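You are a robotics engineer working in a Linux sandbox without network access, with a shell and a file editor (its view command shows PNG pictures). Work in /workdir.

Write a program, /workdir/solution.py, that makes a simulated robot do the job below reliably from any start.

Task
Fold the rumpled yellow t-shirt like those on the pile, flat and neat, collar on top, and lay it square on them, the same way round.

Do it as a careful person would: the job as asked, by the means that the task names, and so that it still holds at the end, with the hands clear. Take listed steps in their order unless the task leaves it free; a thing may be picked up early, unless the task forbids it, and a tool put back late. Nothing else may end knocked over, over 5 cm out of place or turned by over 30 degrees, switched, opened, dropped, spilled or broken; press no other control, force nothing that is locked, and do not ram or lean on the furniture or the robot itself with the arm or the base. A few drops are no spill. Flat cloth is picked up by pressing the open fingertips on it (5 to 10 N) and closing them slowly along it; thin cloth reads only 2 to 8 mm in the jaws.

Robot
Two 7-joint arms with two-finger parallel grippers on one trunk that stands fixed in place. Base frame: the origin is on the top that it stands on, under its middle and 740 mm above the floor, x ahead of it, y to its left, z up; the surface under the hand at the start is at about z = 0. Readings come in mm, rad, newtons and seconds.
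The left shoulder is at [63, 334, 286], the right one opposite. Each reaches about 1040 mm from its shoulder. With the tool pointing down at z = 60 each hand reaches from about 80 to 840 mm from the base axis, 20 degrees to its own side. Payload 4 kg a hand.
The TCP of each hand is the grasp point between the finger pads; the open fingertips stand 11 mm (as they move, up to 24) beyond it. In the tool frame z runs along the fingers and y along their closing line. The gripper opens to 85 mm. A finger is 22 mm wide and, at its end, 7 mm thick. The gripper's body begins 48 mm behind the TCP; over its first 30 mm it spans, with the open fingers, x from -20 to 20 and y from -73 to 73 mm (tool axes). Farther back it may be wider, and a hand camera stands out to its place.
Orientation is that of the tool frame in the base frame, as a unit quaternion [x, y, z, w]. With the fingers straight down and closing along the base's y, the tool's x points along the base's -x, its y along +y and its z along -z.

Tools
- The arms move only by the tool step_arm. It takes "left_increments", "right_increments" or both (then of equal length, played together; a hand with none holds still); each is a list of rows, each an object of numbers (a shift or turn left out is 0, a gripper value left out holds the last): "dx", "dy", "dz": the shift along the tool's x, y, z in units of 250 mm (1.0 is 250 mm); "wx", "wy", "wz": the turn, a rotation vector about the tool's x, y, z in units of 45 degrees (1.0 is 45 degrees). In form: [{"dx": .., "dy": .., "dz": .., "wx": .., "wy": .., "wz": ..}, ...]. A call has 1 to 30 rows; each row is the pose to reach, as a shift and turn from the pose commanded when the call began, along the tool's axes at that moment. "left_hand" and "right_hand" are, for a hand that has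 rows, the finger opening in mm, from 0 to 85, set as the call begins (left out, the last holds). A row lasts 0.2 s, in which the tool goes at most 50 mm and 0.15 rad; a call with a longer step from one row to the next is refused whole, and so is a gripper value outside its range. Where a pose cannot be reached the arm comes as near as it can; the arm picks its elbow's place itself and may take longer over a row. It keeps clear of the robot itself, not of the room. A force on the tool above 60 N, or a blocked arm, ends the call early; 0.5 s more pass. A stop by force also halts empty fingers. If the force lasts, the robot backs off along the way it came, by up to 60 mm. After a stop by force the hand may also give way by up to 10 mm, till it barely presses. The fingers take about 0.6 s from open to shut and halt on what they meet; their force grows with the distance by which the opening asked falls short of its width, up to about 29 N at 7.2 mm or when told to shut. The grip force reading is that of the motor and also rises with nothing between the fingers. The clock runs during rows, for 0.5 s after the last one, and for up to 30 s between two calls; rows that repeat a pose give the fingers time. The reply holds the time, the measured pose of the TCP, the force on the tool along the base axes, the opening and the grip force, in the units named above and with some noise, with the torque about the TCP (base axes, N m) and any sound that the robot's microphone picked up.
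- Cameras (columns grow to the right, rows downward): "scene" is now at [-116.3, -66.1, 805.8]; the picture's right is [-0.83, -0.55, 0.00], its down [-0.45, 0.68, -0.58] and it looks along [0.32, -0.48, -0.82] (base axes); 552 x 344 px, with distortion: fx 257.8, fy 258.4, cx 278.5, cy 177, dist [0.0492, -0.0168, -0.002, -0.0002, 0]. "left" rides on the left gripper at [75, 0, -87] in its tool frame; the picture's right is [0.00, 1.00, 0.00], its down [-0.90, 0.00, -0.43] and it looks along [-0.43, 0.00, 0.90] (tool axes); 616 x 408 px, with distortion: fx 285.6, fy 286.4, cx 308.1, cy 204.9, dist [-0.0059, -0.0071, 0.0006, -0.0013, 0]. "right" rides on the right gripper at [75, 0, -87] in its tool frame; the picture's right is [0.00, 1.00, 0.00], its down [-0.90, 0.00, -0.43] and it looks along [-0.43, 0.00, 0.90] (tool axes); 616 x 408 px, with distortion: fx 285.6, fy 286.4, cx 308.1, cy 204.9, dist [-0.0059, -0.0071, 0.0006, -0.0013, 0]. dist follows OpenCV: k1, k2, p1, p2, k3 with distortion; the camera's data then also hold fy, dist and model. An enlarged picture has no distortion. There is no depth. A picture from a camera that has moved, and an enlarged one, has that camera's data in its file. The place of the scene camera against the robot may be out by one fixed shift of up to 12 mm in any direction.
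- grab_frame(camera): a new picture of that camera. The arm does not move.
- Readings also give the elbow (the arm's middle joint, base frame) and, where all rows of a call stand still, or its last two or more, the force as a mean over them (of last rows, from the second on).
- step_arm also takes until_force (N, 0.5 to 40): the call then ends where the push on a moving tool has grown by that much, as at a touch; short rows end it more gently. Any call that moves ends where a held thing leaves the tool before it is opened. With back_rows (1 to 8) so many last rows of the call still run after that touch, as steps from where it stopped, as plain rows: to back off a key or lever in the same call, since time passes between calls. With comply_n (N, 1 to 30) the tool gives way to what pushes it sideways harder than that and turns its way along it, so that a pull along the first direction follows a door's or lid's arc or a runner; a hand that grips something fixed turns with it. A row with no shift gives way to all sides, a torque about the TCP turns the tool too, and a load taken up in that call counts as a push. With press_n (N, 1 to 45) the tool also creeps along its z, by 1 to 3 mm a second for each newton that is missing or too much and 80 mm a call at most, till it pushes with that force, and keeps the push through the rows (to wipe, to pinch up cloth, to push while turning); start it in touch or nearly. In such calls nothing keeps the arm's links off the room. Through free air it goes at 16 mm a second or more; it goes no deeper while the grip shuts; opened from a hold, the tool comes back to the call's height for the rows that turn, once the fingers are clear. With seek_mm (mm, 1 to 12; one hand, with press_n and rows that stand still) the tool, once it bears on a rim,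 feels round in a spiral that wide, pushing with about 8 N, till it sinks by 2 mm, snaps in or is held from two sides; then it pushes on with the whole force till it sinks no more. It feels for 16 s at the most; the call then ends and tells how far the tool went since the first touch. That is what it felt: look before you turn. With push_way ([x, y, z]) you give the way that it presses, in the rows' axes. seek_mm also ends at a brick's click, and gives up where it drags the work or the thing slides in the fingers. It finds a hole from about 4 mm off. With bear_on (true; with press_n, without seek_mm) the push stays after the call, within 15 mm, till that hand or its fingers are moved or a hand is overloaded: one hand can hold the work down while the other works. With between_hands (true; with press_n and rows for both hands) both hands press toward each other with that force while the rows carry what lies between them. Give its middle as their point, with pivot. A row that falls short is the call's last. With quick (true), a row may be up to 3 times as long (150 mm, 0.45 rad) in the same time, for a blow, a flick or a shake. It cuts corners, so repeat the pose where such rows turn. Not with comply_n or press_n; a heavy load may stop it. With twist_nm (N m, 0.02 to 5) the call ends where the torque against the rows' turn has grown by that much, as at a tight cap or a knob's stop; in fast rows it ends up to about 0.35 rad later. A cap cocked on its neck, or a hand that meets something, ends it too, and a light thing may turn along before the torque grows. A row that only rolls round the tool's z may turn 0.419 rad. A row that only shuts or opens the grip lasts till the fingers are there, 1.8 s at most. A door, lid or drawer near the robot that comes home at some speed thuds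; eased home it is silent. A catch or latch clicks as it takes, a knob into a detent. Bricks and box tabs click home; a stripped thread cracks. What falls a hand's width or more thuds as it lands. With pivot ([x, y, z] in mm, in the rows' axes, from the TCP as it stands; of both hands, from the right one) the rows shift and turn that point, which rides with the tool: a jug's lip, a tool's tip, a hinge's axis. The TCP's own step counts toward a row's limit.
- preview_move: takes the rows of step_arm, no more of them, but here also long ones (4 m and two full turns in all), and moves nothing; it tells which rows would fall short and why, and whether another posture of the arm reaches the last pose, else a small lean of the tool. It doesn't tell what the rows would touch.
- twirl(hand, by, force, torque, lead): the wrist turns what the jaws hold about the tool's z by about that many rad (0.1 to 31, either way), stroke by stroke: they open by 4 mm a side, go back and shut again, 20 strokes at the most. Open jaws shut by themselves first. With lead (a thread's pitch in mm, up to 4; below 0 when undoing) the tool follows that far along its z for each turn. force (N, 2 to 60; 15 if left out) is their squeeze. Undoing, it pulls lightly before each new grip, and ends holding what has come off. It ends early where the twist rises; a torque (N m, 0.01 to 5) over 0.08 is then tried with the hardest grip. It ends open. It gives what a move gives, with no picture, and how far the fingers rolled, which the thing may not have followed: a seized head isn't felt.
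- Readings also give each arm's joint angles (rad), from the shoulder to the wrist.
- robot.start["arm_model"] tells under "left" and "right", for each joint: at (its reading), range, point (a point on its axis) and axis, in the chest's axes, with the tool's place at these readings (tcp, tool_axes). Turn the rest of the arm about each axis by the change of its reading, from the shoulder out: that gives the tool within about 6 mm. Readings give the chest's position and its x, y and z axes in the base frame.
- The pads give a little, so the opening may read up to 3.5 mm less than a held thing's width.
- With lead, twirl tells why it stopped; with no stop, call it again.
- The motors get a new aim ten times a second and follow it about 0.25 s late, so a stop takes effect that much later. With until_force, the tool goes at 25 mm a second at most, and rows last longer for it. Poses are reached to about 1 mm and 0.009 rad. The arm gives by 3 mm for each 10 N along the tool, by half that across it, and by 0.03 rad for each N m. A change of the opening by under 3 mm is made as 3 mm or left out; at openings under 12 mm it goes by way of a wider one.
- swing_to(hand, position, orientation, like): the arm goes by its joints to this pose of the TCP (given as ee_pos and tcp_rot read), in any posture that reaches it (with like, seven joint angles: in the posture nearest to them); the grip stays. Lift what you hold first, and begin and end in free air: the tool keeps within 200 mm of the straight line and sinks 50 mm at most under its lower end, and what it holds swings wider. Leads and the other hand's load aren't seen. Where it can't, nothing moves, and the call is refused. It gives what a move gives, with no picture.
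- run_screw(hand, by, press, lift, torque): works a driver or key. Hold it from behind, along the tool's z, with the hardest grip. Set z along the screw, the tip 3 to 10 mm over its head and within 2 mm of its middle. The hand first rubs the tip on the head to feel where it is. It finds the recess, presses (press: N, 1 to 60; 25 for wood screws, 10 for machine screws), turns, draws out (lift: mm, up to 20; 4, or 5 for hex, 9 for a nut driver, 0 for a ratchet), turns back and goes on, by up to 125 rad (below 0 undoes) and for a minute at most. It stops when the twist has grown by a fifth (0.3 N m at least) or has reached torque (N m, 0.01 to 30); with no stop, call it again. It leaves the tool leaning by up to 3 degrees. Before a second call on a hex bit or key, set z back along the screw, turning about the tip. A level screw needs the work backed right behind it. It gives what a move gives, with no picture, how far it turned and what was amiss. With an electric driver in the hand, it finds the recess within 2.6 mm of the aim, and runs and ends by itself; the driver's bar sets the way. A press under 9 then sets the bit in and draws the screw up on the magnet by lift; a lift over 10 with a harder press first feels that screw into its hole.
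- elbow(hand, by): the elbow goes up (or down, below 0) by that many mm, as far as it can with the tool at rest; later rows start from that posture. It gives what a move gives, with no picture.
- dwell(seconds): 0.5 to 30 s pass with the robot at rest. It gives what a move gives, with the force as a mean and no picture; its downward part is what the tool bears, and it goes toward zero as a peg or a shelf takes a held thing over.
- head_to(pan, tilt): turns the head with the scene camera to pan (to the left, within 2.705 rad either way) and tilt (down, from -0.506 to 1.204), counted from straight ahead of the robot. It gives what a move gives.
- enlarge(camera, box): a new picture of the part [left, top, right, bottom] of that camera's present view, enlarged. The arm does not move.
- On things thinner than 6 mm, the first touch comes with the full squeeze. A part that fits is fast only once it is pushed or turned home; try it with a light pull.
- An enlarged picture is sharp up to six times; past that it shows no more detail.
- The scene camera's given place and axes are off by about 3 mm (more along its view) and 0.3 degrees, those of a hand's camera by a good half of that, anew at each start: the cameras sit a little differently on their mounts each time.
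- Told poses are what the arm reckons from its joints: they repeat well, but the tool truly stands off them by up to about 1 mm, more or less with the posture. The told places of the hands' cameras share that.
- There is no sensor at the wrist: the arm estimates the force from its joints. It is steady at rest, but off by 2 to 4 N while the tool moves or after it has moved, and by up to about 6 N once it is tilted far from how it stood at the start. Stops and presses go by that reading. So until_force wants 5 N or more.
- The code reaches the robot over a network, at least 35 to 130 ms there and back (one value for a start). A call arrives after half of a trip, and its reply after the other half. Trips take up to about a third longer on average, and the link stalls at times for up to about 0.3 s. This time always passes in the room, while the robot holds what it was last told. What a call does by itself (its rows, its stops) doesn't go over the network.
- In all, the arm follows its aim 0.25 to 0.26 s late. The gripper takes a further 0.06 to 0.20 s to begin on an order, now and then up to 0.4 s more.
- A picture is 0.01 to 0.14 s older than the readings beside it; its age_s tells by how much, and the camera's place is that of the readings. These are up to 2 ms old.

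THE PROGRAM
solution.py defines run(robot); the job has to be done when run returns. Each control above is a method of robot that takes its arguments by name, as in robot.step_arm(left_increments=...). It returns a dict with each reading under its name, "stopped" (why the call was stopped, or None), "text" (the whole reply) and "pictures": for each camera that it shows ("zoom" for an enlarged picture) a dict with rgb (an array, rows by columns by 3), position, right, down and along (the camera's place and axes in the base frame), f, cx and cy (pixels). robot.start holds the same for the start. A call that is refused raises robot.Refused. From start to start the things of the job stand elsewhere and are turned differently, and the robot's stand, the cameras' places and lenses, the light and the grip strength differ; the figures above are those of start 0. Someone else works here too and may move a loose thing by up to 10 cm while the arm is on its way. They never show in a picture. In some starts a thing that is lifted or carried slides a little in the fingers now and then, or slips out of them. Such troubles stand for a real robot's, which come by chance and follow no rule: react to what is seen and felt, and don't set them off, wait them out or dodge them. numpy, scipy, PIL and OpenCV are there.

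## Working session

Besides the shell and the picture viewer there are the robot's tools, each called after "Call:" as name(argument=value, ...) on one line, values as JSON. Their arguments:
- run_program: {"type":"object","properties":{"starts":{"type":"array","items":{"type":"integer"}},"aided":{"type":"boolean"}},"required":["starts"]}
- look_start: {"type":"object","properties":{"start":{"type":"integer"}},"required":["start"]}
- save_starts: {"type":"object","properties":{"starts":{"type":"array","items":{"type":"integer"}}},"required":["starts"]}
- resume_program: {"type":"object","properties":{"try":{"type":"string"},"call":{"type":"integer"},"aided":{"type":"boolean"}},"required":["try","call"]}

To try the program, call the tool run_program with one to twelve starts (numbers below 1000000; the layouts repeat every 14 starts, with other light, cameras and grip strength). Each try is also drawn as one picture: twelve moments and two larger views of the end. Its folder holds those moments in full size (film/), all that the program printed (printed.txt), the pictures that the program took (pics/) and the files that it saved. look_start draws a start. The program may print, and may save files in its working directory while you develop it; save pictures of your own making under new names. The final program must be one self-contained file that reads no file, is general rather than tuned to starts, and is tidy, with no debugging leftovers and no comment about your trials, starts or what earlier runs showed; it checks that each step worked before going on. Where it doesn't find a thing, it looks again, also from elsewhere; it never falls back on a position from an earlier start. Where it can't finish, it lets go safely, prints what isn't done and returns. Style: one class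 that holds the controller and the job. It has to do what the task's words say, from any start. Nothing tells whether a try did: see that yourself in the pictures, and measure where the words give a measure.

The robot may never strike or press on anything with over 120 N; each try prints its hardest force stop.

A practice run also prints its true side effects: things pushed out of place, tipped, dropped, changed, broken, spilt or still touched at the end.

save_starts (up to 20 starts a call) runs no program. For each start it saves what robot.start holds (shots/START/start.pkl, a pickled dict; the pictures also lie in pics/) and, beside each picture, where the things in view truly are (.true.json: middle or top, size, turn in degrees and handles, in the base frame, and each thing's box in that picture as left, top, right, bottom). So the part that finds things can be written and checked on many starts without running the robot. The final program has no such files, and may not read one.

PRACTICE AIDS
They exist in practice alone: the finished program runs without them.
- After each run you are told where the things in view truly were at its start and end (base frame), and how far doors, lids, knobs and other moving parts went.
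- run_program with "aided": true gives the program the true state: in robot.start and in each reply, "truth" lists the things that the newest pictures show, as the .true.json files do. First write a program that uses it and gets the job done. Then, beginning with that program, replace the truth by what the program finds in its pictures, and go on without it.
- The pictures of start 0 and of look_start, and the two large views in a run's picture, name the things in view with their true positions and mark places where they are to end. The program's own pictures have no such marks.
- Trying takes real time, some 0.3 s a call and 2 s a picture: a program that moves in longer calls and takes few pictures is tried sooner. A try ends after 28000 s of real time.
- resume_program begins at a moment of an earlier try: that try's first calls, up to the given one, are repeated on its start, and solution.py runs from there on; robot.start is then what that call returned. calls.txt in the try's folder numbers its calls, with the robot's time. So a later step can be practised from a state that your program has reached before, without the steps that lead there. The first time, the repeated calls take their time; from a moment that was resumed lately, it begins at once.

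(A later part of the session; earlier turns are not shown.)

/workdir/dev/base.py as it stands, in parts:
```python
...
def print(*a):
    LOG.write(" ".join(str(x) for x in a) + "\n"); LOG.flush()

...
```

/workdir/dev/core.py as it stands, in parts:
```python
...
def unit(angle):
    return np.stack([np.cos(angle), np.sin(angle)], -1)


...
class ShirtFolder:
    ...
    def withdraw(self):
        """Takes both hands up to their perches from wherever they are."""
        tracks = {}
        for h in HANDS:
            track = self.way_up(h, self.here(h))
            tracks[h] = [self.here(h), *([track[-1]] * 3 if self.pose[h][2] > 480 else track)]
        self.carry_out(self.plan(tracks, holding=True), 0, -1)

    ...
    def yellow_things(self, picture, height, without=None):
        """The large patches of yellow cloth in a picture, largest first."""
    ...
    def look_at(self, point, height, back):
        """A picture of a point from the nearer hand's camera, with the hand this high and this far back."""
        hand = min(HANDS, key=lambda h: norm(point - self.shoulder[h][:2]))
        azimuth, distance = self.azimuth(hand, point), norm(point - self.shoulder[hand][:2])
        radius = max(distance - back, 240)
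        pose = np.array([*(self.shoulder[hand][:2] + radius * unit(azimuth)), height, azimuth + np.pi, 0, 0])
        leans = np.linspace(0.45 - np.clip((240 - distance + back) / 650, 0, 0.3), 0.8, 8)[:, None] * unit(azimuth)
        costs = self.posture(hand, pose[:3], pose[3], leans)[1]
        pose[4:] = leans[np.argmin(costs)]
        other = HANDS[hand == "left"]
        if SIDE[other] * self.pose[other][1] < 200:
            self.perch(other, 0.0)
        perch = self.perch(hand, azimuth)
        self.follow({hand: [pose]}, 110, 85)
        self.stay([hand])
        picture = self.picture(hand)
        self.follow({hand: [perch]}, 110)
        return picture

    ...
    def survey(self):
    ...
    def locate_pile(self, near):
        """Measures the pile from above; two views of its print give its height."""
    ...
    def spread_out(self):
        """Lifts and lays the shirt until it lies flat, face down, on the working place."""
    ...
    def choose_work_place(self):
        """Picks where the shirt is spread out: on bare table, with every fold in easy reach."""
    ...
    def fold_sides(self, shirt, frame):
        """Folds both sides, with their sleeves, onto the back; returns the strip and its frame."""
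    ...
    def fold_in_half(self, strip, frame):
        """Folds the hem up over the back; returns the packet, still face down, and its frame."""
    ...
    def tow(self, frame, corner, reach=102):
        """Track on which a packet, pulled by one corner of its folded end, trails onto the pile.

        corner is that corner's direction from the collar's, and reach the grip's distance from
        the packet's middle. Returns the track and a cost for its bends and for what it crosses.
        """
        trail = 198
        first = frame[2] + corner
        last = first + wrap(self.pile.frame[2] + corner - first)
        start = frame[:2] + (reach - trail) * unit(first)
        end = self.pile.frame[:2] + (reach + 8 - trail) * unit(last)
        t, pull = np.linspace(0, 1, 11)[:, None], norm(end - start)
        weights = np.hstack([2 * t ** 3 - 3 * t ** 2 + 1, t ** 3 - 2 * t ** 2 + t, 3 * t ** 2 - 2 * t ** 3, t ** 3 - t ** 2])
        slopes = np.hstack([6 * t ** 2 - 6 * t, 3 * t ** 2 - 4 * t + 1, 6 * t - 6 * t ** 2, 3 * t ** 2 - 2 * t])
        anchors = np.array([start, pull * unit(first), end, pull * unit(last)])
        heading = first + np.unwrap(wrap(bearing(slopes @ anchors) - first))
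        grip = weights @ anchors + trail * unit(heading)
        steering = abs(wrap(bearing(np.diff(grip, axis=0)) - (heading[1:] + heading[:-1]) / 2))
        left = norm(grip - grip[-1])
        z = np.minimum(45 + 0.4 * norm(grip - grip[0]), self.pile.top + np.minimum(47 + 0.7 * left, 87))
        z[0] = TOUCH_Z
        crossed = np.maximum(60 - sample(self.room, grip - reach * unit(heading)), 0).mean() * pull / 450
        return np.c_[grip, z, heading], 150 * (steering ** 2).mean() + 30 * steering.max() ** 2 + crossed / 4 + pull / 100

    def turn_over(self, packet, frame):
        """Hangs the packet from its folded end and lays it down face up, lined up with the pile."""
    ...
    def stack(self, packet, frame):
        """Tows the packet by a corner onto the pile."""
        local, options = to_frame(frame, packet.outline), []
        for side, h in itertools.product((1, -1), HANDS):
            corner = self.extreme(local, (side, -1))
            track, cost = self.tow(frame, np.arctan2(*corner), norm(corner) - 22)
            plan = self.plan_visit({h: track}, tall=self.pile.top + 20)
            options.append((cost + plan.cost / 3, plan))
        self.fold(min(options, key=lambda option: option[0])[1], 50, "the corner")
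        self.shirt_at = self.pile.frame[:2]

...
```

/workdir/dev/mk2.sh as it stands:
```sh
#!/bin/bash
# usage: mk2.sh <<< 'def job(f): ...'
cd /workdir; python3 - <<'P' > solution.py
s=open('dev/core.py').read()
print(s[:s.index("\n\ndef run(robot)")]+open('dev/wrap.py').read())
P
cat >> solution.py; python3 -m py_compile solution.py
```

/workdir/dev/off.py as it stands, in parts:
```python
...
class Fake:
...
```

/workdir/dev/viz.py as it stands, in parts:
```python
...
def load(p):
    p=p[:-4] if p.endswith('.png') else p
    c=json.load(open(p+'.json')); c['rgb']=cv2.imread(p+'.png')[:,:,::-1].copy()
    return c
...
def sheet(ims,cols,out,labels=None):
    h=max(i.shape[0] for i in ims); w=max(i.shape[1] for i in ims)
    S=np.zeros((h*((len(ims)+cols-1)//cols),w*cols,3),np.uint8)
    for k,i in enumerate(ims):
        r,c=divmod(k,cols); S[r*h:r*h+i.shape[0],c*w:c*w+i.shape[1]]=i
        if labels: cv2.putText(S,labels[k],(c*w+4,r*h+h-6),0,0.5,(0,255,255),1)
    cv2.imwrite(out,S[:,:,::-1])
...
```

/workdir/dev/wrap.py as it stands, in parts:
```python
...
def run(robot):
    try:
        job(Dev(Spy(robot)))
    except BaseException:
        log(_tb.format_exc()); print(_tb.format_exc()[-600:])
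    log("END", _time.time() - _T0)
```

Call:
run_program(starts=[0,2,4,11,7,1,3,9,5,6,10,12], aided=true)

```text
start 0: the program ran to its end; ended at 34 s after 16 calls; force stops 0; side effects: none; picture: runs/022_start0/film.png
truly, at the start (base frame, mm): yellow t-shirt middle [379.0, -457.0, 26.0], its own corners (two of the hem, then the upper outer ends) [[362.0, -449.0, 1.0], [391.0, -510.0, 1.0], [409.0, -547.0, 5.0], [321.0, -378.0, 1.0]], the middle of its top edge [369.0, -572.0, 1.0], 24% lying open; heart practice frame middle [681.0, -187.0, 25.0], turned 90.0 degrees; leaf practice frame middle [678.0, 139.0, 25.0], turned 90.0 degrees; folded yellow t-shirt middle [682.0, -485.0, 31.0], turned 1.0 degrees
truly, at the end (base frame, mm): yellow t-shirt middle [379.0, -457.0, 26.0], its own corners (two of the hem, then the upper outer ends) [[362.0, -449.0, 1.0], [391.0, -510.0, 1.0], [409.0, -547.0, 5.0], [321.0, -378.0, 1.0]], the middle of its top edge [369.0, -572.0, 1.0], 24% lying open
^^^^^^^^^^^
  File "solution.py", line 513, in survey
    self.locate_pile(pile.middle)
    ~~~~~~~~~~~~~~~~^^^^^^^^^^^^^
  File "solution.py", line 1062, in method
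    out = plain(*a, **k) if static else plain(self, *a, **k)
                                        ~~~~~^^^^^^^^^^^^^^^
  File "solution.py", line 530, in locate_pile
    other, aslant = self.view_pile(near, top, 480, 480)
                    ~~~~~~~~~~~~~~^^^^^^^^^^^^^^^^^^^^^
  File "solution.py", line 523, in view_pile
    raise Trouble("the pile is not where it was seen")
<run_path>.Trouble: the pile is not where it was seen

start 2: the program ran to its end; ended at 36 s after 16 calls; force stops 0; side effects: none; picture: runs/022_start2/film.png
truly, at the start (base frame, mm): yellow t-shirt middle [574.0, 393.0, 26.0], its own corners (two of the hem, then the upper outer ends) [[567.0, 375.0, 1.0], [625.0, 408.0, 1.0], [661.0, 430.0, 5.0], [500.0, 327.0, 1.0]], the middle of its top edge [689.0, 392.0, 1.0], 24% lying open; heart practice frame middle [387.0, 681.0, 25.0], turned 180.0 degrees; maple punch needle middle [581.0, -86.0, 11.0], turned 155.0 degrees; folded yellow t-shirt middle [685.0, 681.0, 31.0], turned 91.0 degrees; yarn ball middle [505.0, -252.0, 34.0], turned -150.0 degrees; folded yellow t-shirt middle [674.0, 689.0, 10.0], turned 89.0 degrees
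truly, at the end (base frame, mm): yellow t-shirt middle [574.0, 393.0, 26.0], its own corners (two of the hem, then the upper outer ends) [[567.0, 375.0, 1.0], [625.0, 408.0, 1.0], [661.0, 430.0, 5.0], [500.0, 327.0, 1.0]], the middle of its top edge [689.0, 392.0, 1.0], 24% lying open
^^^^^^^^^^^
  File "solution.py", line 513, in survey
    self.locate_pile(pile.middle)
    ~~~~~~~~~~~~~~~~^^^^^^^^^^^^^
  File "solution.py", line 1062, in method
    out = plain(*a, **k) if static else plain(self, *a, **k)
                                        ~~~~~^^^^^^^^^^^^^^^
  File "solution.py", line 530, in locate_pile
    other, aslant = self.view_pile(near, top, 480, 480)
                    ~~~~~~~~~~~~~~^^^^^^^^^^^^^^^^^^^^^
  File "solution.py", line 523, in view_pile
    raise Trouble("the pile is not where it was seen")
<run_path>.Trouble: the pile is not where it was seen

start 4: the program ran to its end; ended at 34 s after 16 calls; force stops 0; side effects: none; picture: runs/022_start4/film.png
truly, at the start (base frame, mm): yellow t-shirt middle [324.0, -465.0, 26.0], its own corners (two of the hem, then the upper outer ends) [[307.0, -457.0, 1.0], [334.0, -518.0, 1.0], [352.0, -556.0, 5.0], [266.0, -385.0, 1.0]], the middle of its top edge [311.0, -580.0, 1.0], 24% lying open; heart practice frame middle [581.0, -187.0, 25.0], turned 90.0 degrees; leaf practice frame middle [578.0, 139.0, 25.0], turned 90.0 degrees; folded yellow t-shirt middle [582.0, -485.0, 31.0], turned 1.0 degrees; folded yellow t-shirt middle [589.0, -474.0, 10.0], turned -1.0 degrees
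truly, at the end (base frame, mm): yellow t-shirt middle [324.0, -465.0, 26.0], its own corners (two of the hem, then the upper outer ends) [[307.0, -457.0, 1.0], [334.0, -518.0, 1.0], [352.0, -556.0, 5.0], [266.0, -385.0, 1.0]], the middle of its top edge [311.0, -580.0, 1.0], 24% lying open
^^^^^^^^^^^
  File "solution.py", line 513, in survey
    self.locate_pile(pile.middle)
    ~~~~~~~~~~~~~~~~^^^^^^^^^^^^^
  File "solution.py", line 1062, in method
    out = plain(*a, **k) if static else plain(self, *a, **k)
                                        ~~~~~^^^^^^^^^^^^^^^
  File "solution.py", line 530, in locate_pile
    other, aslant = self.view_pile(near, top, 480, 480)
                    ~~~~~~~~~~~~~~^^^^^^^^^^^^^^^^^^^^^
  File "solution.py", line 523, in view_pile
    raise Trouble("the pile is not where it was seen")
<run_path>.Trouble: the pile is not where it was seen

start 11: the program ran to its end; ended at 38 s after 16 calls; force stops 0; side effects: none; picture: runs/022_start11/film.png
truly, at the start (base frame, mm): yellow t-shirt middle [505.0, -504.0, 26.0], its own corners (two of the hem, then the upper outer ends) [[487.0, -497.0, 1.0], [522.0, -554.0, 1.0], [544.0, -590.0, 5.0], [438.0, -431.0, 1.0]], the middle of its top edge [507.0, -619.0, 1.0], 24% lying open; folded yellow t-shirt middle [782.0, -584.0, 31.0], turned 1.0 degrees
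truly, at the end (base frame, mm): yellow t-shirt middle [505.0, -504.0, 26.0], its own corners (two of the hem, then the upper outer ends) [[487.0, -497.0, 1.0], [522.0, -554.0, 1.0], [544.0, -590.0, 5.0], [438.0, -431.0, 1.0]], the middle of its top edge [507.0, -619.0, 1.0], 24% lying open
^^^^^^^^^^^
  File "solution.py", line 513, in survey
    self.locate_pile(pile.middle)
    ~~~~~~~~~~~~~~~~^^^^^^^^^^^^^
  File "solution.py", line 1062, in method
    out = plain(*a, **k) if static else plain(self, *a, **k)
                                        ~~~~~^^^^^^^^^^^^^^^
  File "solution.py", line 530, in locate_pile
    other, aslant = self.view_pile(near, top, 480, 480)
                    ~~~~~~~~~~~~~~^^^^^^^^^^^^^^^^^^^^^
  File "solution.py", line 523, in view_pile
    raise Trouble("the pile is not where it was seen")
<run_path>.Trouble: the pile is not where it was seen

start 7: the program ran to its end; ended at 32 s after 16 calls; force stops 0; side effects: none; picture: runs/022_start7/film.png
truly, at the start (base frame, mm): yellow t-shirt middle [597.0, 374.0, 26.0], its own corners (two of the hem, then the upper outer ends) [[593.0, 355.0, 1.0], [646.0, 396.0, 1.0], [679.0, 422.0, 5.0], [532.0, 299.0, 1.0]], the middle of its top edge [711.0, 388.0, 1.0], 24% lying open; heart practice frame middle [337.0, 681.0, 25.0], turned 180.0 degrees; maple punch needle middle [531.0, -86.0, 11.0], turned 155.0 degrees; yarn ball middle [455.0, -252.0, 34.0], turned -150.0 degrees; folded yellow t-shirt middle [635.0, 681.0, 31.0], turned 91.0 degrees; folded yellow t-shirt middle [624.0, 689.0, 10.0], turned 89.0 degrees
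truly, at the end (base frame, mm): yellow t-shirt middle [597.0, 374.0, 26.0], its own corners (two of the hem, then the upper outer ends) [[593.0, 355.0, 1.0], [646.0, 396.0, 1.0], [679.0, 422.0, 5.0], [532.0, 299.0, 1.0]], the middle of its top edge [711.0, 388.0, 1.0], 24% lying open
^^^^^^^^^^^
  File "solution.py", line 513, in survey
    self.locate_pile(pile.middle)
    ~~~~~~~~~~~~~~~~^^^^^^^^^^^^^
  File "solution.py", line 1062, in method
    out = plain(*a, **k) if static else plain(self, *a, **k)
                                        ~~~~~^^^^^^^^^^^^^^^
  File "solution.py", line 530, in locate_pile
    other, aslant = self.view_pile(near, top, 480, 480)
                    ~~~~~~~~~~~~~~^^^^^^^^^^^^^^^^^^^^^
  File "solution.py", line 523, in view_pile
    raise Trouble("the pile is not where it was seen")
<run_path>.Trouble: the pile is not where it was seen

start 1: the program ran to its end; ended at 34 s after 16 calls; force stops 0; side effects: none; picture: runs/022_start1/film.png
truly, at the start (base frame, mm): yellow t-shirt middle [396.0, -374.0, 26.0], its own corners (two of the hem, then the upper outer ends) [[378.0, -368.0, 1.0], [414.0, -424.0, 1.0], [438.0, -460.0, 5.0], [327.0, -303.0, 1.0]], the middle of its top edge [401.0, -489.0, 1.0], 24% lying open; heart practice frame middle [681.0, -187.0, 25.0], turned 90.0 degrees; leaf practice frame middle [678.0, 139.0, 25.0], turned 90.0 degrees; folded yellow t-shirt middle [682.0, -485.0, 31.0], turned 1.0 degrees
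truly, at the end (base frame, mm): yellow t-shirt middle [396.0, -374.0, 26.0], its own corners (two of the hem, then the upper outer ends) [[378.0, -368.0, 1.0], [414.0, -424.0, 1.0], [438.0, -460.0, 5.0], [327.0, -303.0, 1.0]], the middle of its top edge [401.0, -489.0, 1.0], 24% lying open
^^^^^^^^^^^
  File "solution.py", line 513, in survey
    self.locate_pile(pile.middle)
    ~~~~~~~~~~~~~~~~^^^^^^^^^^^^^
  File "solution.py", line 1062, in method
    out = plain(*a, **k) if static else plain(self, *a, **k)
                                        ~~~~~^^^^^^^^^^^^^^^
  File "solution.py", line 530, in locate_pile
    other, aslant = self.view_pile(near, top, 480, 480)
                    ~~~~~~~~~~~~~~^^^^^^^^^^^^^^^^^^^^^
  File "solution.py", line 523, in view_pile
    raise Trouble("the pile is not where it was seen")
<run_path>.Trouble: the pile is not where it was seen

start 3: the program ran to its end; ended at 34 s after 16 calls; force stops 0; side effects: none; picture: runs/022_start3/film.png
truly, at the start (base frame, mm): yellow t-shirt middle [583.0, 387.0, 26.0], its own corners (two of the hem, then the upper outer ends) [[577.0, 369.0, 1.0], [634.0, 405.0, 1.0], [669.0, 428.0, 5.0], [511.0, 319.0, 1.0]], the middle of its top edge [698.0, 391.0, 1.0], 24% lying open; maple punch needle middle [581.0, -86.0, 11.0], turned 155.0 degrees; heart practice frame middle [387.0, 681.0, 25.0], turned -180.0 degrees; yarn ball middle [505.0, -252.0, 34.0], turned -150.0 degrees
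truly, at the end (base frame, mm): yellow t-shirt middle [583.0, 387.0, 26.0], its own corners (two of the hem, then the upper outer ends) [[577.0, 369.0, 1.0], [634.0, 405.0, 1.0], [669.0, 428.0, 5.0], [511.0, 319.0, 1.0]], the middle of its top edge [698.0, 391.0, 1.0], 24% lying open
^^^^^^^^^^^
  File "solution.py", line 513, in survey
    self.locate_pile(pile.middle)
    ~~~~~~~~~~~~~~~~^^^^^^^^^^^^^
  File "solution.py", line 1062, in method
    out = plain(*a, **k) if static else plain(self, *a, **k)
                                        ~~~~~^^^^^^^^^^^^^^^
  File "solution.py", line 530, in locate_pile
    other, aslant = self.view_pile(near, top, 480, 480)
                    ~~~~~~~~~~~~~~^^^^^^^^^^^^^^^^^^^^^
  File "solution.py", line 523, in view_pile
    raise Trouble("the pile is not where it was seen")
<run_path>.Trouble: the pile is not where it was seen

start 9: the program ran to its end; ended at 36 s after 16 calls; force stops 0; side effects: none; picture: runs/022_start9/film.png
truly, at the start (base frame, mm): yellow t-shirt middle [397.0, -469.0, 26.0], its own corners (two of the hem, then the upper outer ends) [[382.0, -458.0, 1.0], [400.0, -523.0, 1.0], [411.0, -563.0, 5.0], [353.0, -381.0, 1.0]], the middle of its top edge [368.0, -580.0, 1.0], 23% lying open; folded yellow t-shirt middle [682.0, -485.0, 31.0], turned 1.0 degrees; folded yellow t-shirt middle [689.0, -474.0, 10.0], turned -1.0 degrees; heart practice frame middle [681.0, -186.0, 25.0], turned 90.0 degrees
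truly, at the end (base frame, mm): yellow t-shirt middle [397.0, -469.0, 26.0], its own corners (two of the hem, then the upper outer ends) [[382.0, -458.0, 1.0], [400.0, -523.0, 1.0], [411.0, -563.0, 5.0], [353.0, -381.0, 1.0]], the middle of its top edge [368.0, -580.0, 1.0], 23% lying open
^^^^^^^^^^^
  File "solution.py", line 513, in survey
    self.locate_pile(pile.middle)
    ~~~~~~~~~~~~~~~~^^^^^^^^^^^^^
  File "solution.py", line 1062, in method
    out = plain(*a, **k) if static else plain(self, *a, **k)
                                        ~~~~~^^^^^^^^^^^^^^^
  File "solution.py", line 530, in locate_pile
    other, aslant = self.view_pile(near, top, 480, 480)
                    ~~~~~~~~~~~~~~^^^^^^^^^^^^^^^^^^^^^
  File "solution.py", line 523, in view_pile
    raise Trouble("the pile is not where it was seen")
<run_path>.Trouble: the pile is not where it was seen

start 5: the program ran to its end; ended at 36 s after 16 calls; force stops 0; side effects: none; picture: runs/022_start5/film.png
truly, at the start (base frame, mm): yellow t-shirt middle [610.0, 389.0, 26.0], its own corners (two of the hem, then the upper outer ends) [[601.0, 372.0, 1.0], [663.0, 398.0, 1.0], [701.0, 415.0, 5.0], [529.0, 332.0, 1.0]], the middle of its top edge [725.0, 374.0, 1.0], 24% lying open; heart practice frame middle [387.0, 681.0, 25.0], turned 180.0 degrees; maple punch needle middle [581.0, -86.0, 11.0], turned 155.0 degrees; yarn ball middle [505.0, -252.0, 34.0], turned -150.0 degrees; folded yellow t-shirt middle [685.0, 681.0, 31.0], turned 91.0 degrees
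truly, at the end (base frame, mm): yellow t-shirt middle [610.0, 389.0, 26.0], its own corners (two of the hem, then the upper outer ends) [[601.0, 372.0, 1.0], [663.0, 398.0, 1.0], [701.0, 415.0, 5.0], [529.0, 332.0, 1.0]], the middle of its top edge [725.0, 374.0, 1.0], 24% lying open
^^^^^^^^^^^
  File "solution.py", line 513, in survey
    self.locate_pile(pile.middle)
    ~~~~~~~~~~~~~~~~^^^^^^^^^^^^^
  File "solution.py", line 1062, in method
    out = plain(*a, **k) if static else plain(self, *a, **k)
                                        ~~~~~^^^^^^^^^^^^^^^
  File "solution.py", line 530, in locate_pile
    other, aslant = self.view_pile(near, top, 480, 480)
                    ~~~~~~~~~~~~~~^^^^^^^^^^^^^^^^^^^^^
  File "solution.py", line 523, in view_pile
    raise Trouble("the pile is not where it was seen")
<run_path>.Trouble: the pile is not where it was seen

start 6: the program ran to its end; ended at 37 s after 16 calls; force stops 0; side effects: none; picture: runs/022_start6/film.png
truly, at the start (base frame, mm): yellow t-shirt middle [377.0, -485.0, 26.0], its own corners (two of the hem, then the upper outer ends) [[358.0, -486.0, 1.0], [412.0, -525.0, 1.0], [447.0, -549.0, 5.0], [287.0, -445.0, 1.0]], the middle of its top edge [424.0, -590.0, 1.0], 24% lying open; folded yellow t-shirt middle [682.0, -485.0, 31.0], turned 1.0 degrees; folded yellow t-shirt middle [689.0, -474.0, 10.0], turned -1.0 degrees; heart practice frame middle [681.0, -187.0, 25.0], turned 90.0 degrees; leaf practice frame middle [678.0, 139.0, 25.0], turned 90.0 degrees
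truly, at the end (base frame, mm): yellow t-shirt middle [377.0, -485.0, 26.0], its own corners (two of the hem, then the upper outer ends) [[358.0, -486.0, 1.0], [412.0, -525.0, 1.0], [447.0, -549.0, 5.0], [287.0, -445.0, 1.0]], the middle of its top edge [424.0, -590.0, 1.0], 24% lying open
^^^^^^^^^^^
  File "solution.py", line 513, in survey
    self.locate_pile(pile.middle)
    ~~~~~~~~~~~~~~~~^^^^^^^^^^^^^
  File "solution.py", line 1062, in method
    out = plain(*a, **k) if static else plain(self, *a, **k)
                                        ~~~~~^^^^^^^^^^^^^^^
  File "solution.py", line 530, in locate_pile
    other, aslant = self.view_pile(near, top, 480, 480)
                    ~~~~~~~~~~~~~~^^^^^^^^^^^^^^^^^^^^^
  File "solution.py", line 523, in view_pile
    raise Trouble("the pile is not where it was seen")
<run_path>.Trouble: the pile is not where it was seen

start 10: the program ran to its end; ended at 37 s after 16 calls; force stops 0; side effects: none; picture: runs/022_start10/film.png
truly, at the start (base frame, mm): yellow t-shirt middle [366.0, -445.0, 26.0], its own corners (two of the hem, then the upper outer ends) [[347.0, -445.0, 1.0], [399.0, -486.0, 1.0], [433.0, -511.0, 5.0], [277.0, -400.0, 1.0]], the middle of its top edge [408.0, -551.0, 1.0], 24% lying open; leaf practice frame middle [678.0, 140.0, 25.0], turned 90.0 degrees; heart practice frame middle [681.0, -186.0, 25.0], turned 90.0 degrees; folded yellow t-shirt middle [682.0, -485.0, 31.0], turned 1.0 degrees
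truly, at the end (base frame, mm): yellow t-shirt middle [366.0, -445.0, 26.0], its own corners (two of the hem, then the upper outer ends) [[347.0, -445.0, 1.0], [399.0, -486.0, 1.0], [433.0, -511.0, 5.0], [277.0, -400.0, 1.0]], the middle of its top edge [408.0, -551.0, 1.0], 24% lying open
^^^^^^^^^^^
  File "solution.py", line 513, in survey
    self.locate_pile(pile.middle)
    ~~~~~~~~~~~~~~~~^^^^^^^^^^^^^
  File "solution.py", line 1062, in method
    out = plain(*a, **k) if static else plain(self, *a, **k)
                                        ~~~~~^^^^^^^^^^^^^^^
  File "solution.py", line 530, in locate_pile
    other, aslant = self.view_pile(near, top, 480, 480)
                    ~~~~~~~~~~~~~~^^^^^^^^^^^^^^^^^^^^^
  File "solution.py", line 523, in view_pile
    raise Trouble("the pile is not where it was seen")
<run_path>.Trouble: the pile is not where it was seen

start 12: the program ran to its end; ended at 33 s after 16 calls; force stops 0; side effects: none; picture: runs/022_start12/film.png
truly, at the start (base frame, mm): yellow t-shirt middle [396.0, -466.0, 26.0], its own corners (two of the hem, then the upper outer ends) [[380.0, -455.0, 1.0], [400.0, -519.0, 1.0], [414.0, -559.0, 5.0], [347.0, -379.0, 1.0]], the middle of its top edge [371.0, -578.0, 1.0], 23% lying open; heart practice frame middle [681.0, -186.0, 25.0], turned 90.0 degrees; folded yellow t-shirt middle [682.0, -485.0, 31.0], turned 1.0 degrees; leaf practice frame middle [678.0, 140.0, 25.0], turned 90.0 degrees; folded yellow t-shirt middle [689.0, -474.0, 10.0], turned -1.0 degrees
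truly, at the end (base frame, mm): yellow t-shirt middle [396.0, -466.0, 26.0], its own corners (two of the hem, then the upper outer ends) [[380.0, -455.0, 1.0], [400.0, -519.0, 1.0], [414.0, -559.0, 5.0], [347.0, -379.0, 1.0]], the middle of its top edge [371.0, -578.0, 1.0], 23% lying open
^^^^^^^^^^^
  File "solution.py", line 513, in survey
    self.locate_pile(pile.middle)
    ~~~~~~~~~~~~~~~~^^^^^^^^^^^^^
  File "solution.py", line 1062, in method
    out = plain(*a, **k) if static else plain(self, *a, **k)
                                        ~~~~~^^^^^^^^^^^^^^^
  File "solution.py", line 530, in locate_pile
    other, aslant = self.view_pile(near, top, 480, 480)
                    ~~~~~~~~~~~~~~^^^^^^^^^^^^^^^^^^^^^
  File "solution.py", line 523, in view_pile
    raise Trouble("the pile is not where it was seen")
<run_path>.Trouble: the pile is not where it was seen
```

```bash
cd /workdir; sed -i 's/; print(_tb.format_exc()\[-600:\])/; print(_tb.format_exc().splitlines()[-1])/' dev/wrap.py; rm -f v/s.png; python3 - <<'E'
import sys; sys.path.insert(0,'dev')
from off import *
ims=[]
for s in (0,2,11):
    f=ShirtFolder(Fake(s))
    fs=sorted(glob.glob(f'runs/022_start{s}/pics/*.png'))
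    pic=load(fs[-1]); print(fs[-1],pic['position'],pic['along']); ims.append(pic['rgb'])
    print([(t.middle,t.squareness,t.ink) for t in f.yellow_things(pic,30)])
sheet(ims,3,'v/s.png')
E
```

```text
runs/022_start0/pics/018_right.png [335.9, -400.8, 586.2] [-0.124, 0.0309, -0.9918]
[(array([ 361.46, -467.32]), np.float64(0.7326910570304881), 0.0)]
runs/022_start2/pics/018_left.png [294.7, 464.7, 591.7] [-0.0026, -0.001, -1.0]
[(array([573.43, 378.64]), np.float64(0.713031930009915), 0.0)]
runs/022_start11/pics/019_right.png [347.9, -429.4, 591.5] [0.0026, -0.0011, -1.0]
[(array([ 483.68, -511.67]), np.float64(0.7294612142764767), 0.0)]
```

View /workdir/v/s.png

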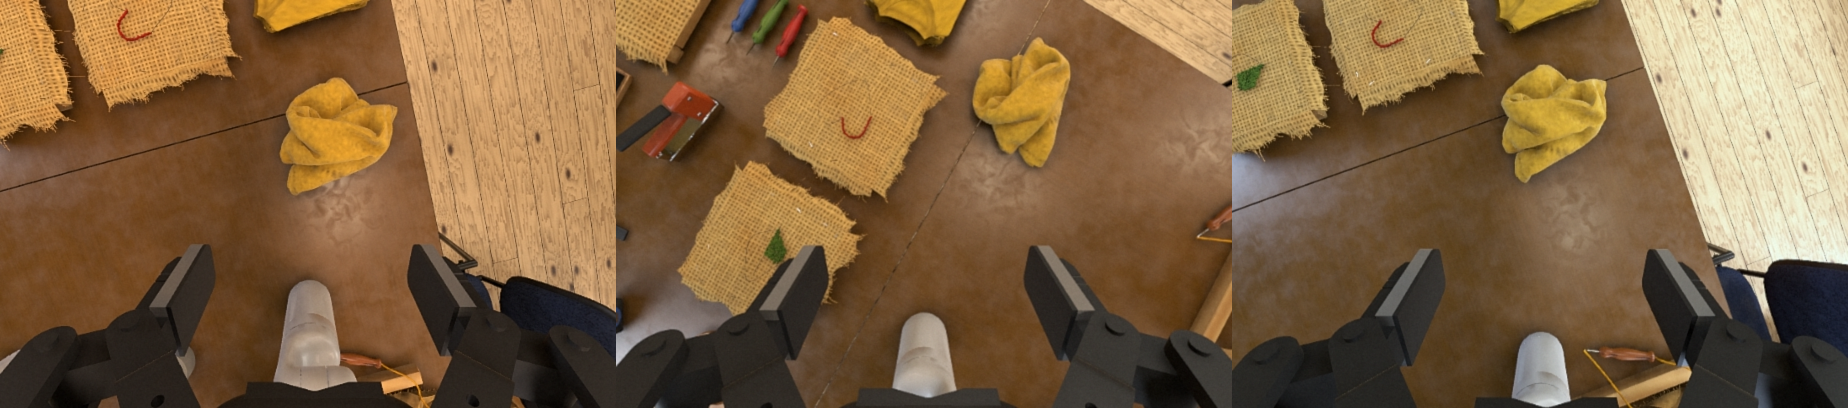

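```bash
cd /workdir; python3 - <<'E'
s=open('dev/core.py').read()
s=s.replace("leans = np.linspace(0.45 - np.clip((240 - distance + back) / 650, 0, 0.3), 0.8, 8)[:, None] * unit(azimuth)",
"aim = 0.25 + np.arctan2(distance - radius - 30, height + 110)\n        leans = np.linspace(aim, aim + 0.35, 8)[:, None] * unit(azimuth)")
open('dev/core.py','w').write(s)
E
dev/mk2.sh <<'E'
def job(f):
    f.withdraw()
    f.survey()
E

```

```text
(no output)
```

Call:
run_program(starts=[0,2], aided=true)

```text
start 0: the program ran to its end; ended at 35 s after 16 calls; force stops 0; side effects: none; picture: runs/023_start0/film.png
truly, at the start (base frame, mm): yellow t-shirt middle [379.0, -457.0, 26.0], its own corners (two of the hem, then the upper outer ends) [[362.0, -449.0, 1.0], [391.0, -510.0, 1.0], [409.0, -547.0, 5.0], [321.0, -378.0, 1.0]], the middle of its top edge [369.0, -572.0, 1.0], 24% lying open; heart practice frame middle [681.0, -187.0, 25.0], turned 90.0 degrees; leaf practice frame middle [678.0, 139.0, 25.0], turned 90.0 degrees; folded yellow t-shirt middle [682.0, -485.0, 31.0], turned 1.0 degrees
truly, at the end (base frame, mm): yellow t-shirt middle [379.0, -457.0, 26.0], its own corners (two of the hem, then the upper outer ends) [[362.0, -449.0, 1.0], [391.0, -510.0, 1.0], [409.0, -547.0, 5.0], [321.0, -378.0, 1.0]], the middle of its top edge [369.0, -572.0, 1.0], 24% lying open

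start 2: the program ran to its end; ended at 39 s after 16 calls; force stops 0; side effects: none; picture: runs/023_start2/film.png
truly, at the start (base frame, mm): yellow t-shirt middle [574.0, 393.0, 26.0], its own corners (two of the hem, then the upper outer ends) [[567.0, 375.0, 1.0], [625.0, 408.0, 1.0], [661.0, 430.0, 5.0], [500.0, 327.0, 1.0]], the middle of its top edge [689.0, 392.0, 1.0], 24% lying open; heart practice frame middle [387.0, 681.0, 25.0], turned 180.0 degrees; maple punch needle middle [581.0, -86.0, 11.0], turned 155.0 degrees; folded yellow t-shirt middle [685.0, 681.0, 31.0], turned 91.0 degrees; yarn ball middle [505.0, -252.0, 34.0], turned -150.0 degrees; folded yellow t-shirt middle [674.0, 689.0, 10.0], turned 89.0 degrees
truly, at the end (base frame, mm): yellow t-shirt middle [574.0, 393.0, 26.0], its own corners (two of the hem, then the upper outer ends) [[567.0, 375.0, 1.0], [625.0, 408.0, 1.0], [661.0, 430.0, 5.0], [500.0, 327.0, 1.0]], the middle of its top edge [689.0, 392.0, 1.0], 24% lying open
```

```bash
cd /workdir; grep -h -e state -e NOTE runs/023_start*/log.txt
```

```text
   state namespace(frame=array([ 682.43, -489.12,    1.62]), size=array([182.7 , 223.42]), top=36.51776262659419) None None
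   state namespace(frame=array([ 682.43, -489.12,    1.62]), size=array([182.7 , 223.42]), top=36.51776262659419) None None
   state namespace(frame=array([686.45, 682.47,  -3.1 ]), size=array([184.36, 222.33]), top=36.25601010863306) None None
   state namespace(frame=array([686.45, 682.47,  -3.1 ]), size=array([184.36, 222.33]), top=36.25601010863306) None None
```

```bash
cd /workdir; sed -i 's/np.minimum(47 + 0.7 \* left, 87)/np.minimum(42 + 0.7 * left, 82)/; s/tall=self.pile.top + 20/tall=self.pile.top + 15/' dev/core.py; dev/mk2.sh <<'E'
LIFTS = 8
def job(f):
    f.withdraw()
    f.survey()
    f.choose_work_place()
    strip = f.fold_sides(*f.spread_out())
    packet = f.turn_over(*f.fold_in_half(*strip))
    f.locate_pile(f.pile.frame[:2])
    f.stack(*packet)
    f.look_at(f.pile.frame[:2], 400, 130)
E
```

```text
(no output)
```

Call:
run_program(starts=[0,2,4,11,7,1,3,9], aided=true)

```text
start 0: the program ran to its end; ended at 432 s after 170 calls; force stops 0; side effects: none; picture: runs/024_start0/film.png
truly, at the start (base frame, mm): yellow t-shirt middle [379.0, -457.0, 26.0], its own corners (two of the hem, then the upper outer ends) [[362.0, -449.0, 1.0], [391.0, -510.0, 1.0], [409.0, -547.0, 5.0], [321.0, -378.0, 1.0]], the middle of its top edge [369.0, -572.0, 1.0], 24% lying open; heart practice frame middle [681.0, -187.0, 25.0], turned 90.0 degrees; leaf practice frame middle [678.0, 139.0, 25.0], turned 90.0 degrees; folded yellow t-shirt middle [682.0, -485.0, 31.0], turned 1.0 degrees
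truly, at the end (base frame, mm): yellow t-shirt middle [307.0, 21.0, 12.0], its own corners (two of the hem, then the upper outer ends) [[133.0, -184.0, 2.0], [294.0, -30.0, 12.0], [383.0, 250.0, 7.0], [351.0, 17.0, 15.0]], the middle of its top edge [448.0, 100.0, 2.0], 49% lying open
<run_path>.Trouble: the shirt would not lie flat

start 2: the program ran to its end; ended at 466 s after 179 calls; force stops 0; side effects: none; picture: runs/024_start2/film.png
truly, at the start (base frame, mm): yellow t-shirt middle [574.0, 393.0, 26.0], its own corners (two of the hem, then the upper outer ends) [[567.0, 375.0, 1.0], [625.0, 408.0, 1.0], [661.0, 430.0, 5.0], [500.0, 327.0, 1.0]], the middle of its top edge [689.0, 392.0, 1.0], 24% lying open; heart practice frame middle [387.0, 681.0, 25.0], turned 180.0 degrees; maple punch needle middle [581.0, -86.0, 11.0], turned 155.0 degrees; folded yellow t-shirt middle [685.0, 681.0, 31.0], turned 91.0 degrees; yarn ball middle [505.0, -252.0, 34.0], turned -150.0 degrees; folded yellow t-shirt middle [674.0, 689.0, 10.0], turned 89.0 degrees
truly, at the end (base frame, mm): yellow t-shirt middle [398.0, 219.0, 5.0], its own corners (two of the hem, then the upper outer ends) [[134.0, 164.0, 2.0], [251.0, 367.0, 22.0], [603.0, 339.0, 13.0], [386.0, -14.0, 6.0]], the middle of its top edge [569.0, 146.0, 2.0], 88% lying open
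<run_path>.Trouble: the shirt would not lie flat

start 4: the program ran to its end; ended at 423 s after 167 calls; force stops 1, the hardest at 60 N; side effects: print tee is still touched; picture: runs/024_start4/film.png
truly, at the start (base frame, mm): yellow t-shirt middle [324.0, -465.0, 26.0], its own corners (two of the hem, then the upper outer ends) [[307.0, -457.0, 1.0], [334.0, -518.0, 1.0], [352.0, -556.0, 5.0], [266.0, -385.0, 1.0]], the middle of its top edge [311.0, -580.0, 1.0], 24% lying open; heart practice frame middle [581.0, -187.0, 25.0], turned 90.0 degrees; leaf practice frame middle [578.0, 139.0, 25.0], turned 90.0 degrees; folded yellow t-shirt middle [582.0, -485.0, 31.0], turned 1.0 degrees; folded yellow t-shirt middle [589.0, -474.0, 10.0], turned -1.0 degrees
truly, at the end (base frame, mm): yellow t-shirt middle [172.0, 58.0, 6.0], its own corners (two of the hem, then the upper outer ends) [[20.0, 248.0, 14.0], [273.0, 247.0, 16.0], [413.0, 1.0, 11.0], [32.0, -85.0, 1.0]], the middle of its top edge [194.0, -132.0, 2.0], 84% lying open
truly, parts that move: staple gun lever turns from 0 (shut) to 20 (open) degrees: -0 at the start, -0 to -0 on the way, -0 at the end
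<run_path>.Trouble: the shirt would not lie flat

start 11: the program ran to its end; ended at 417 s after 173 calls; force stops 0; side effects: none; picture: runs/024_start11/film.png
truly, at the start (base frame, mm): yellow t-shirt middle [505.0, -504.0, 26.0], its own corners (two of the hem, then the upper outer ends) [[487.0, -497.0, 1.0], [522.0, -554.0, 1.0], [544.0, -590.0, 5.0], [438.0, -431.0, 1.0]], the middle of its top edge [507.0, -619.0, 1.0], 24% lying open; folded yellow t-shirt middle [782.0, -584.0, 31.0], turned 1.0 degrees
truly, at the end (base frame, mm): yellow t-shirt middle [310.0, 47.0, 5.0], its own corners (two of the hem, then the upper outer ends) [[104.0, 115.0, 32.0], [392.0, 201.0, 10.0], [485.0, 9.0, 1.0], [205.0, -105.0, 1.0]], the middle of its top edge [391.0, -125.0, 2.0], 82% lying open
<run_path>.Trouble: the shirt would not lie flat

start 7: the program ran to its end; ended at 456 s after 161 calls; force stops 1, the hardest at 60 N; side effects: print tee is still touched; picture: runs/024_start7/film.png
truly, at the start (base frame, mm): yellow t-shirt middle [597.0, 374.0, 26.0], its own corners (two of the hem, then the upper outer ends) [[593.0, 355.0, 1.0], [646.0, 396.0, 1.0], [679.0, 422.0, 5.0], [532.0, 299.0, 1.0]], the middle of its top edge [711.0, 388.0, 1.0], 24% lying open; heart practice frame middle [337.0, 681.0, 25.0], turned 180.0 degrees; maple punch needle middle [531.0, -86.0, 11.0], turned 155.0 degrees; yarn ball middle [455.0, -252.0, 34.0], turned -150.0 degrees; folded yellow t-shirt middle [635.0, 681.0, 31.0], turned 91.0 degrees; folded yellow t-shirt middle [624.0, 689.0, 10.0], turned 89.0 degrees
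truly, at the end (base frame, mm): yellow t-shirt middle [330.0, 74.0, 6.0], its own corners (two of the hem, then the upper outer ends) [[343.0, -107.0, 15.0], [131.0, 103.0, 10.0], [278.0, 256.0, 1.0], [476.0, -18.0, 1.0]], the middle of its top edge [482.0, 190.0, 2.0], 77% lying open; yarn ball middle [455.0, -252.0, 34.0], turned -150.0 degrees; maple punch needle middle [531.0, -86.0, 11.0], turned 155.0 degrees
<run_path>.Trouble: an arm was held up

start 1: the program ran to its end; ended at 445 s after 173 calls; force stops 0; side effects: none; picture: runs/024_start1/film.png
truly, at the start (base frame, mm): yellow t-shirt middle [396.0, -374.0, 26.0], its own corners (two of the hem, then the upper outer ends) [[378.0, -368.0, 1.0], [414.0, -424.0, 1.0], [438.0, -460.0, 5.0], [327.0, -303.0, 1.0]], the middle of its top edge [401.0, -489.0, 1.0], 24% lying open; heart practice frame middle [681.0, -187.0, 25.0], turned 90.0 degrees; leaf practice frame middle [678.0, 139.0, 25.0], turned 90.0 degrees; folded yellow t-shirt middle [682.0, -485.0, 31.0], turned 1.0 degrees
truly, at the end (base frame, mm): yellow t-shirt middle [270.0, 37.0, 5.0], its own corners (two of the hem, then the upper outer ends) [[93.0, 195.0, 5.0], [345.0, 270.0, 8.0], [446.0, 2.0, 1.0], [130.0, -91.0, 1.0]], the middle of its top edge [331.0, -149.0, 2.0], 88% lying open
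<run_path>.Trouble: the shirt would not lie flat

start 3: the program ran to its end; ended at 455 s after 176 calls; force stops 0; side effects: none; picture: runs/024_start3/film.png
truly, at the start (base frame, mm): yellow t-shirt middle [583.0, 387.0, 26.0], its own corners (two of the hem, then the upper outer ends) [[577.0, 369.0, 1.0], [634.0, 405.0, 1.0], [669.0, 428.0, 5.0], [511.0, 319.0, 1.0]], the middle of its top edge [698.0, 391.0, 1.0], 24% lying open; maple punch needle middle [581.0, -86.0, 11.0], turned 155.0 degrees; heart practice frame middle [387.0, 681.0, 25.0], turned -180.0 degrees; yarn ball middle [505.0, -252.0, 34.0], turned -150.0 degrees
truly, at the end (base frame, mm): yellow t-shirt middle [352.0, 119.0, 7.0], its own corners (two of the hem, then the upper outer ends) [[222.0, -75.0, 2.0], [131.0, 100.0, 5.0], [417.0, 247.0, 23.0], [422.0, 52.0, 1.0]], the middle of its top edge [522.0, 197.0, 6.0], 76% lying open
<run_path>.Trouble: the shirt would not lie flat

start 9: the program ran to its end; ended at 455 s after 183 calls; force stops 0; side effects: none; picture: runs/024_start9/film.png
truly, at the start (base frame, mm): yellow t-shirt middle [397.0, -469.0, 26.0], its own corners (two of the hem, then the upper outer ends) [[382.0, -458.0, 1.0], [400.0, -523.0, 1.0], [411.0, -563.0, 5.0], [353.0, -381.0, 1.0]], the middle of its top edge [368.0, -580.0, 1.0], 23% lying open; folded yellow t-shirt middle [682.0, -485.0, 31.0], turned 1.0 degrees; folded yellow t-shirt middle [689.0, -474.0, 10.0], turned -1.0 degrees; heart practice frame middle [681.0, -186.0, 25.0], turned 90.0 degrees
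truly, at the end (base frame, mm): yellow t-shirt middle [184.0, -98.0, 17.0], its own corners (two of the hem, then the upper outer ends) [[25.0, 105.0, 9.0], [151.0, 7.0, 2.0], [242.0, -142.0, 1.0], [204.0, -182.0, 50.0]], the middle of its top edge [265.0, -155.0, 9.0], 30% lying open
<run_path>.Trouble: the shirt would not lie flat
```

```bash
cd /workdir; cat > dev/shots.py <<'E'
import sys,glob,cv2,numpy as np
rows=[]
sc=float(sys.argv[1]); cols=int(sys.argv[2])
for d in sys.argv[3:]:
    fs=sorted(glob.glob(f'/workdir/runs/{d}/shot*.png'))
    ims=[cv2.resize(cv2.imread(f),None,fx=sc,fy=sc,interpolation=cv2.INTER_AREA) for f in fs]
    if not ims: continue
    cv2.putText(ims[0],d,(3,ims[0].shape[0]-6),0,0.5,(0,255,255),1)
    while len(ims)%cols: ims.append(np.zeros_like(ims[0]))
    rows+=[np.hstack(ims[i:i+cols]) for i in range(0,len(ims),cols)]
cv2.imwrite('/workdir/v/s.png',np.vstack(rows))
E
rm -f v/s.png; python3 dev/shots.py 0.72 8 024_start{0,2,4,11}; cp v/s.png v/a.png; python3 dev/shots.py 0.72 8 024_start{7,1,3,9}
```

```text
(no output)
```

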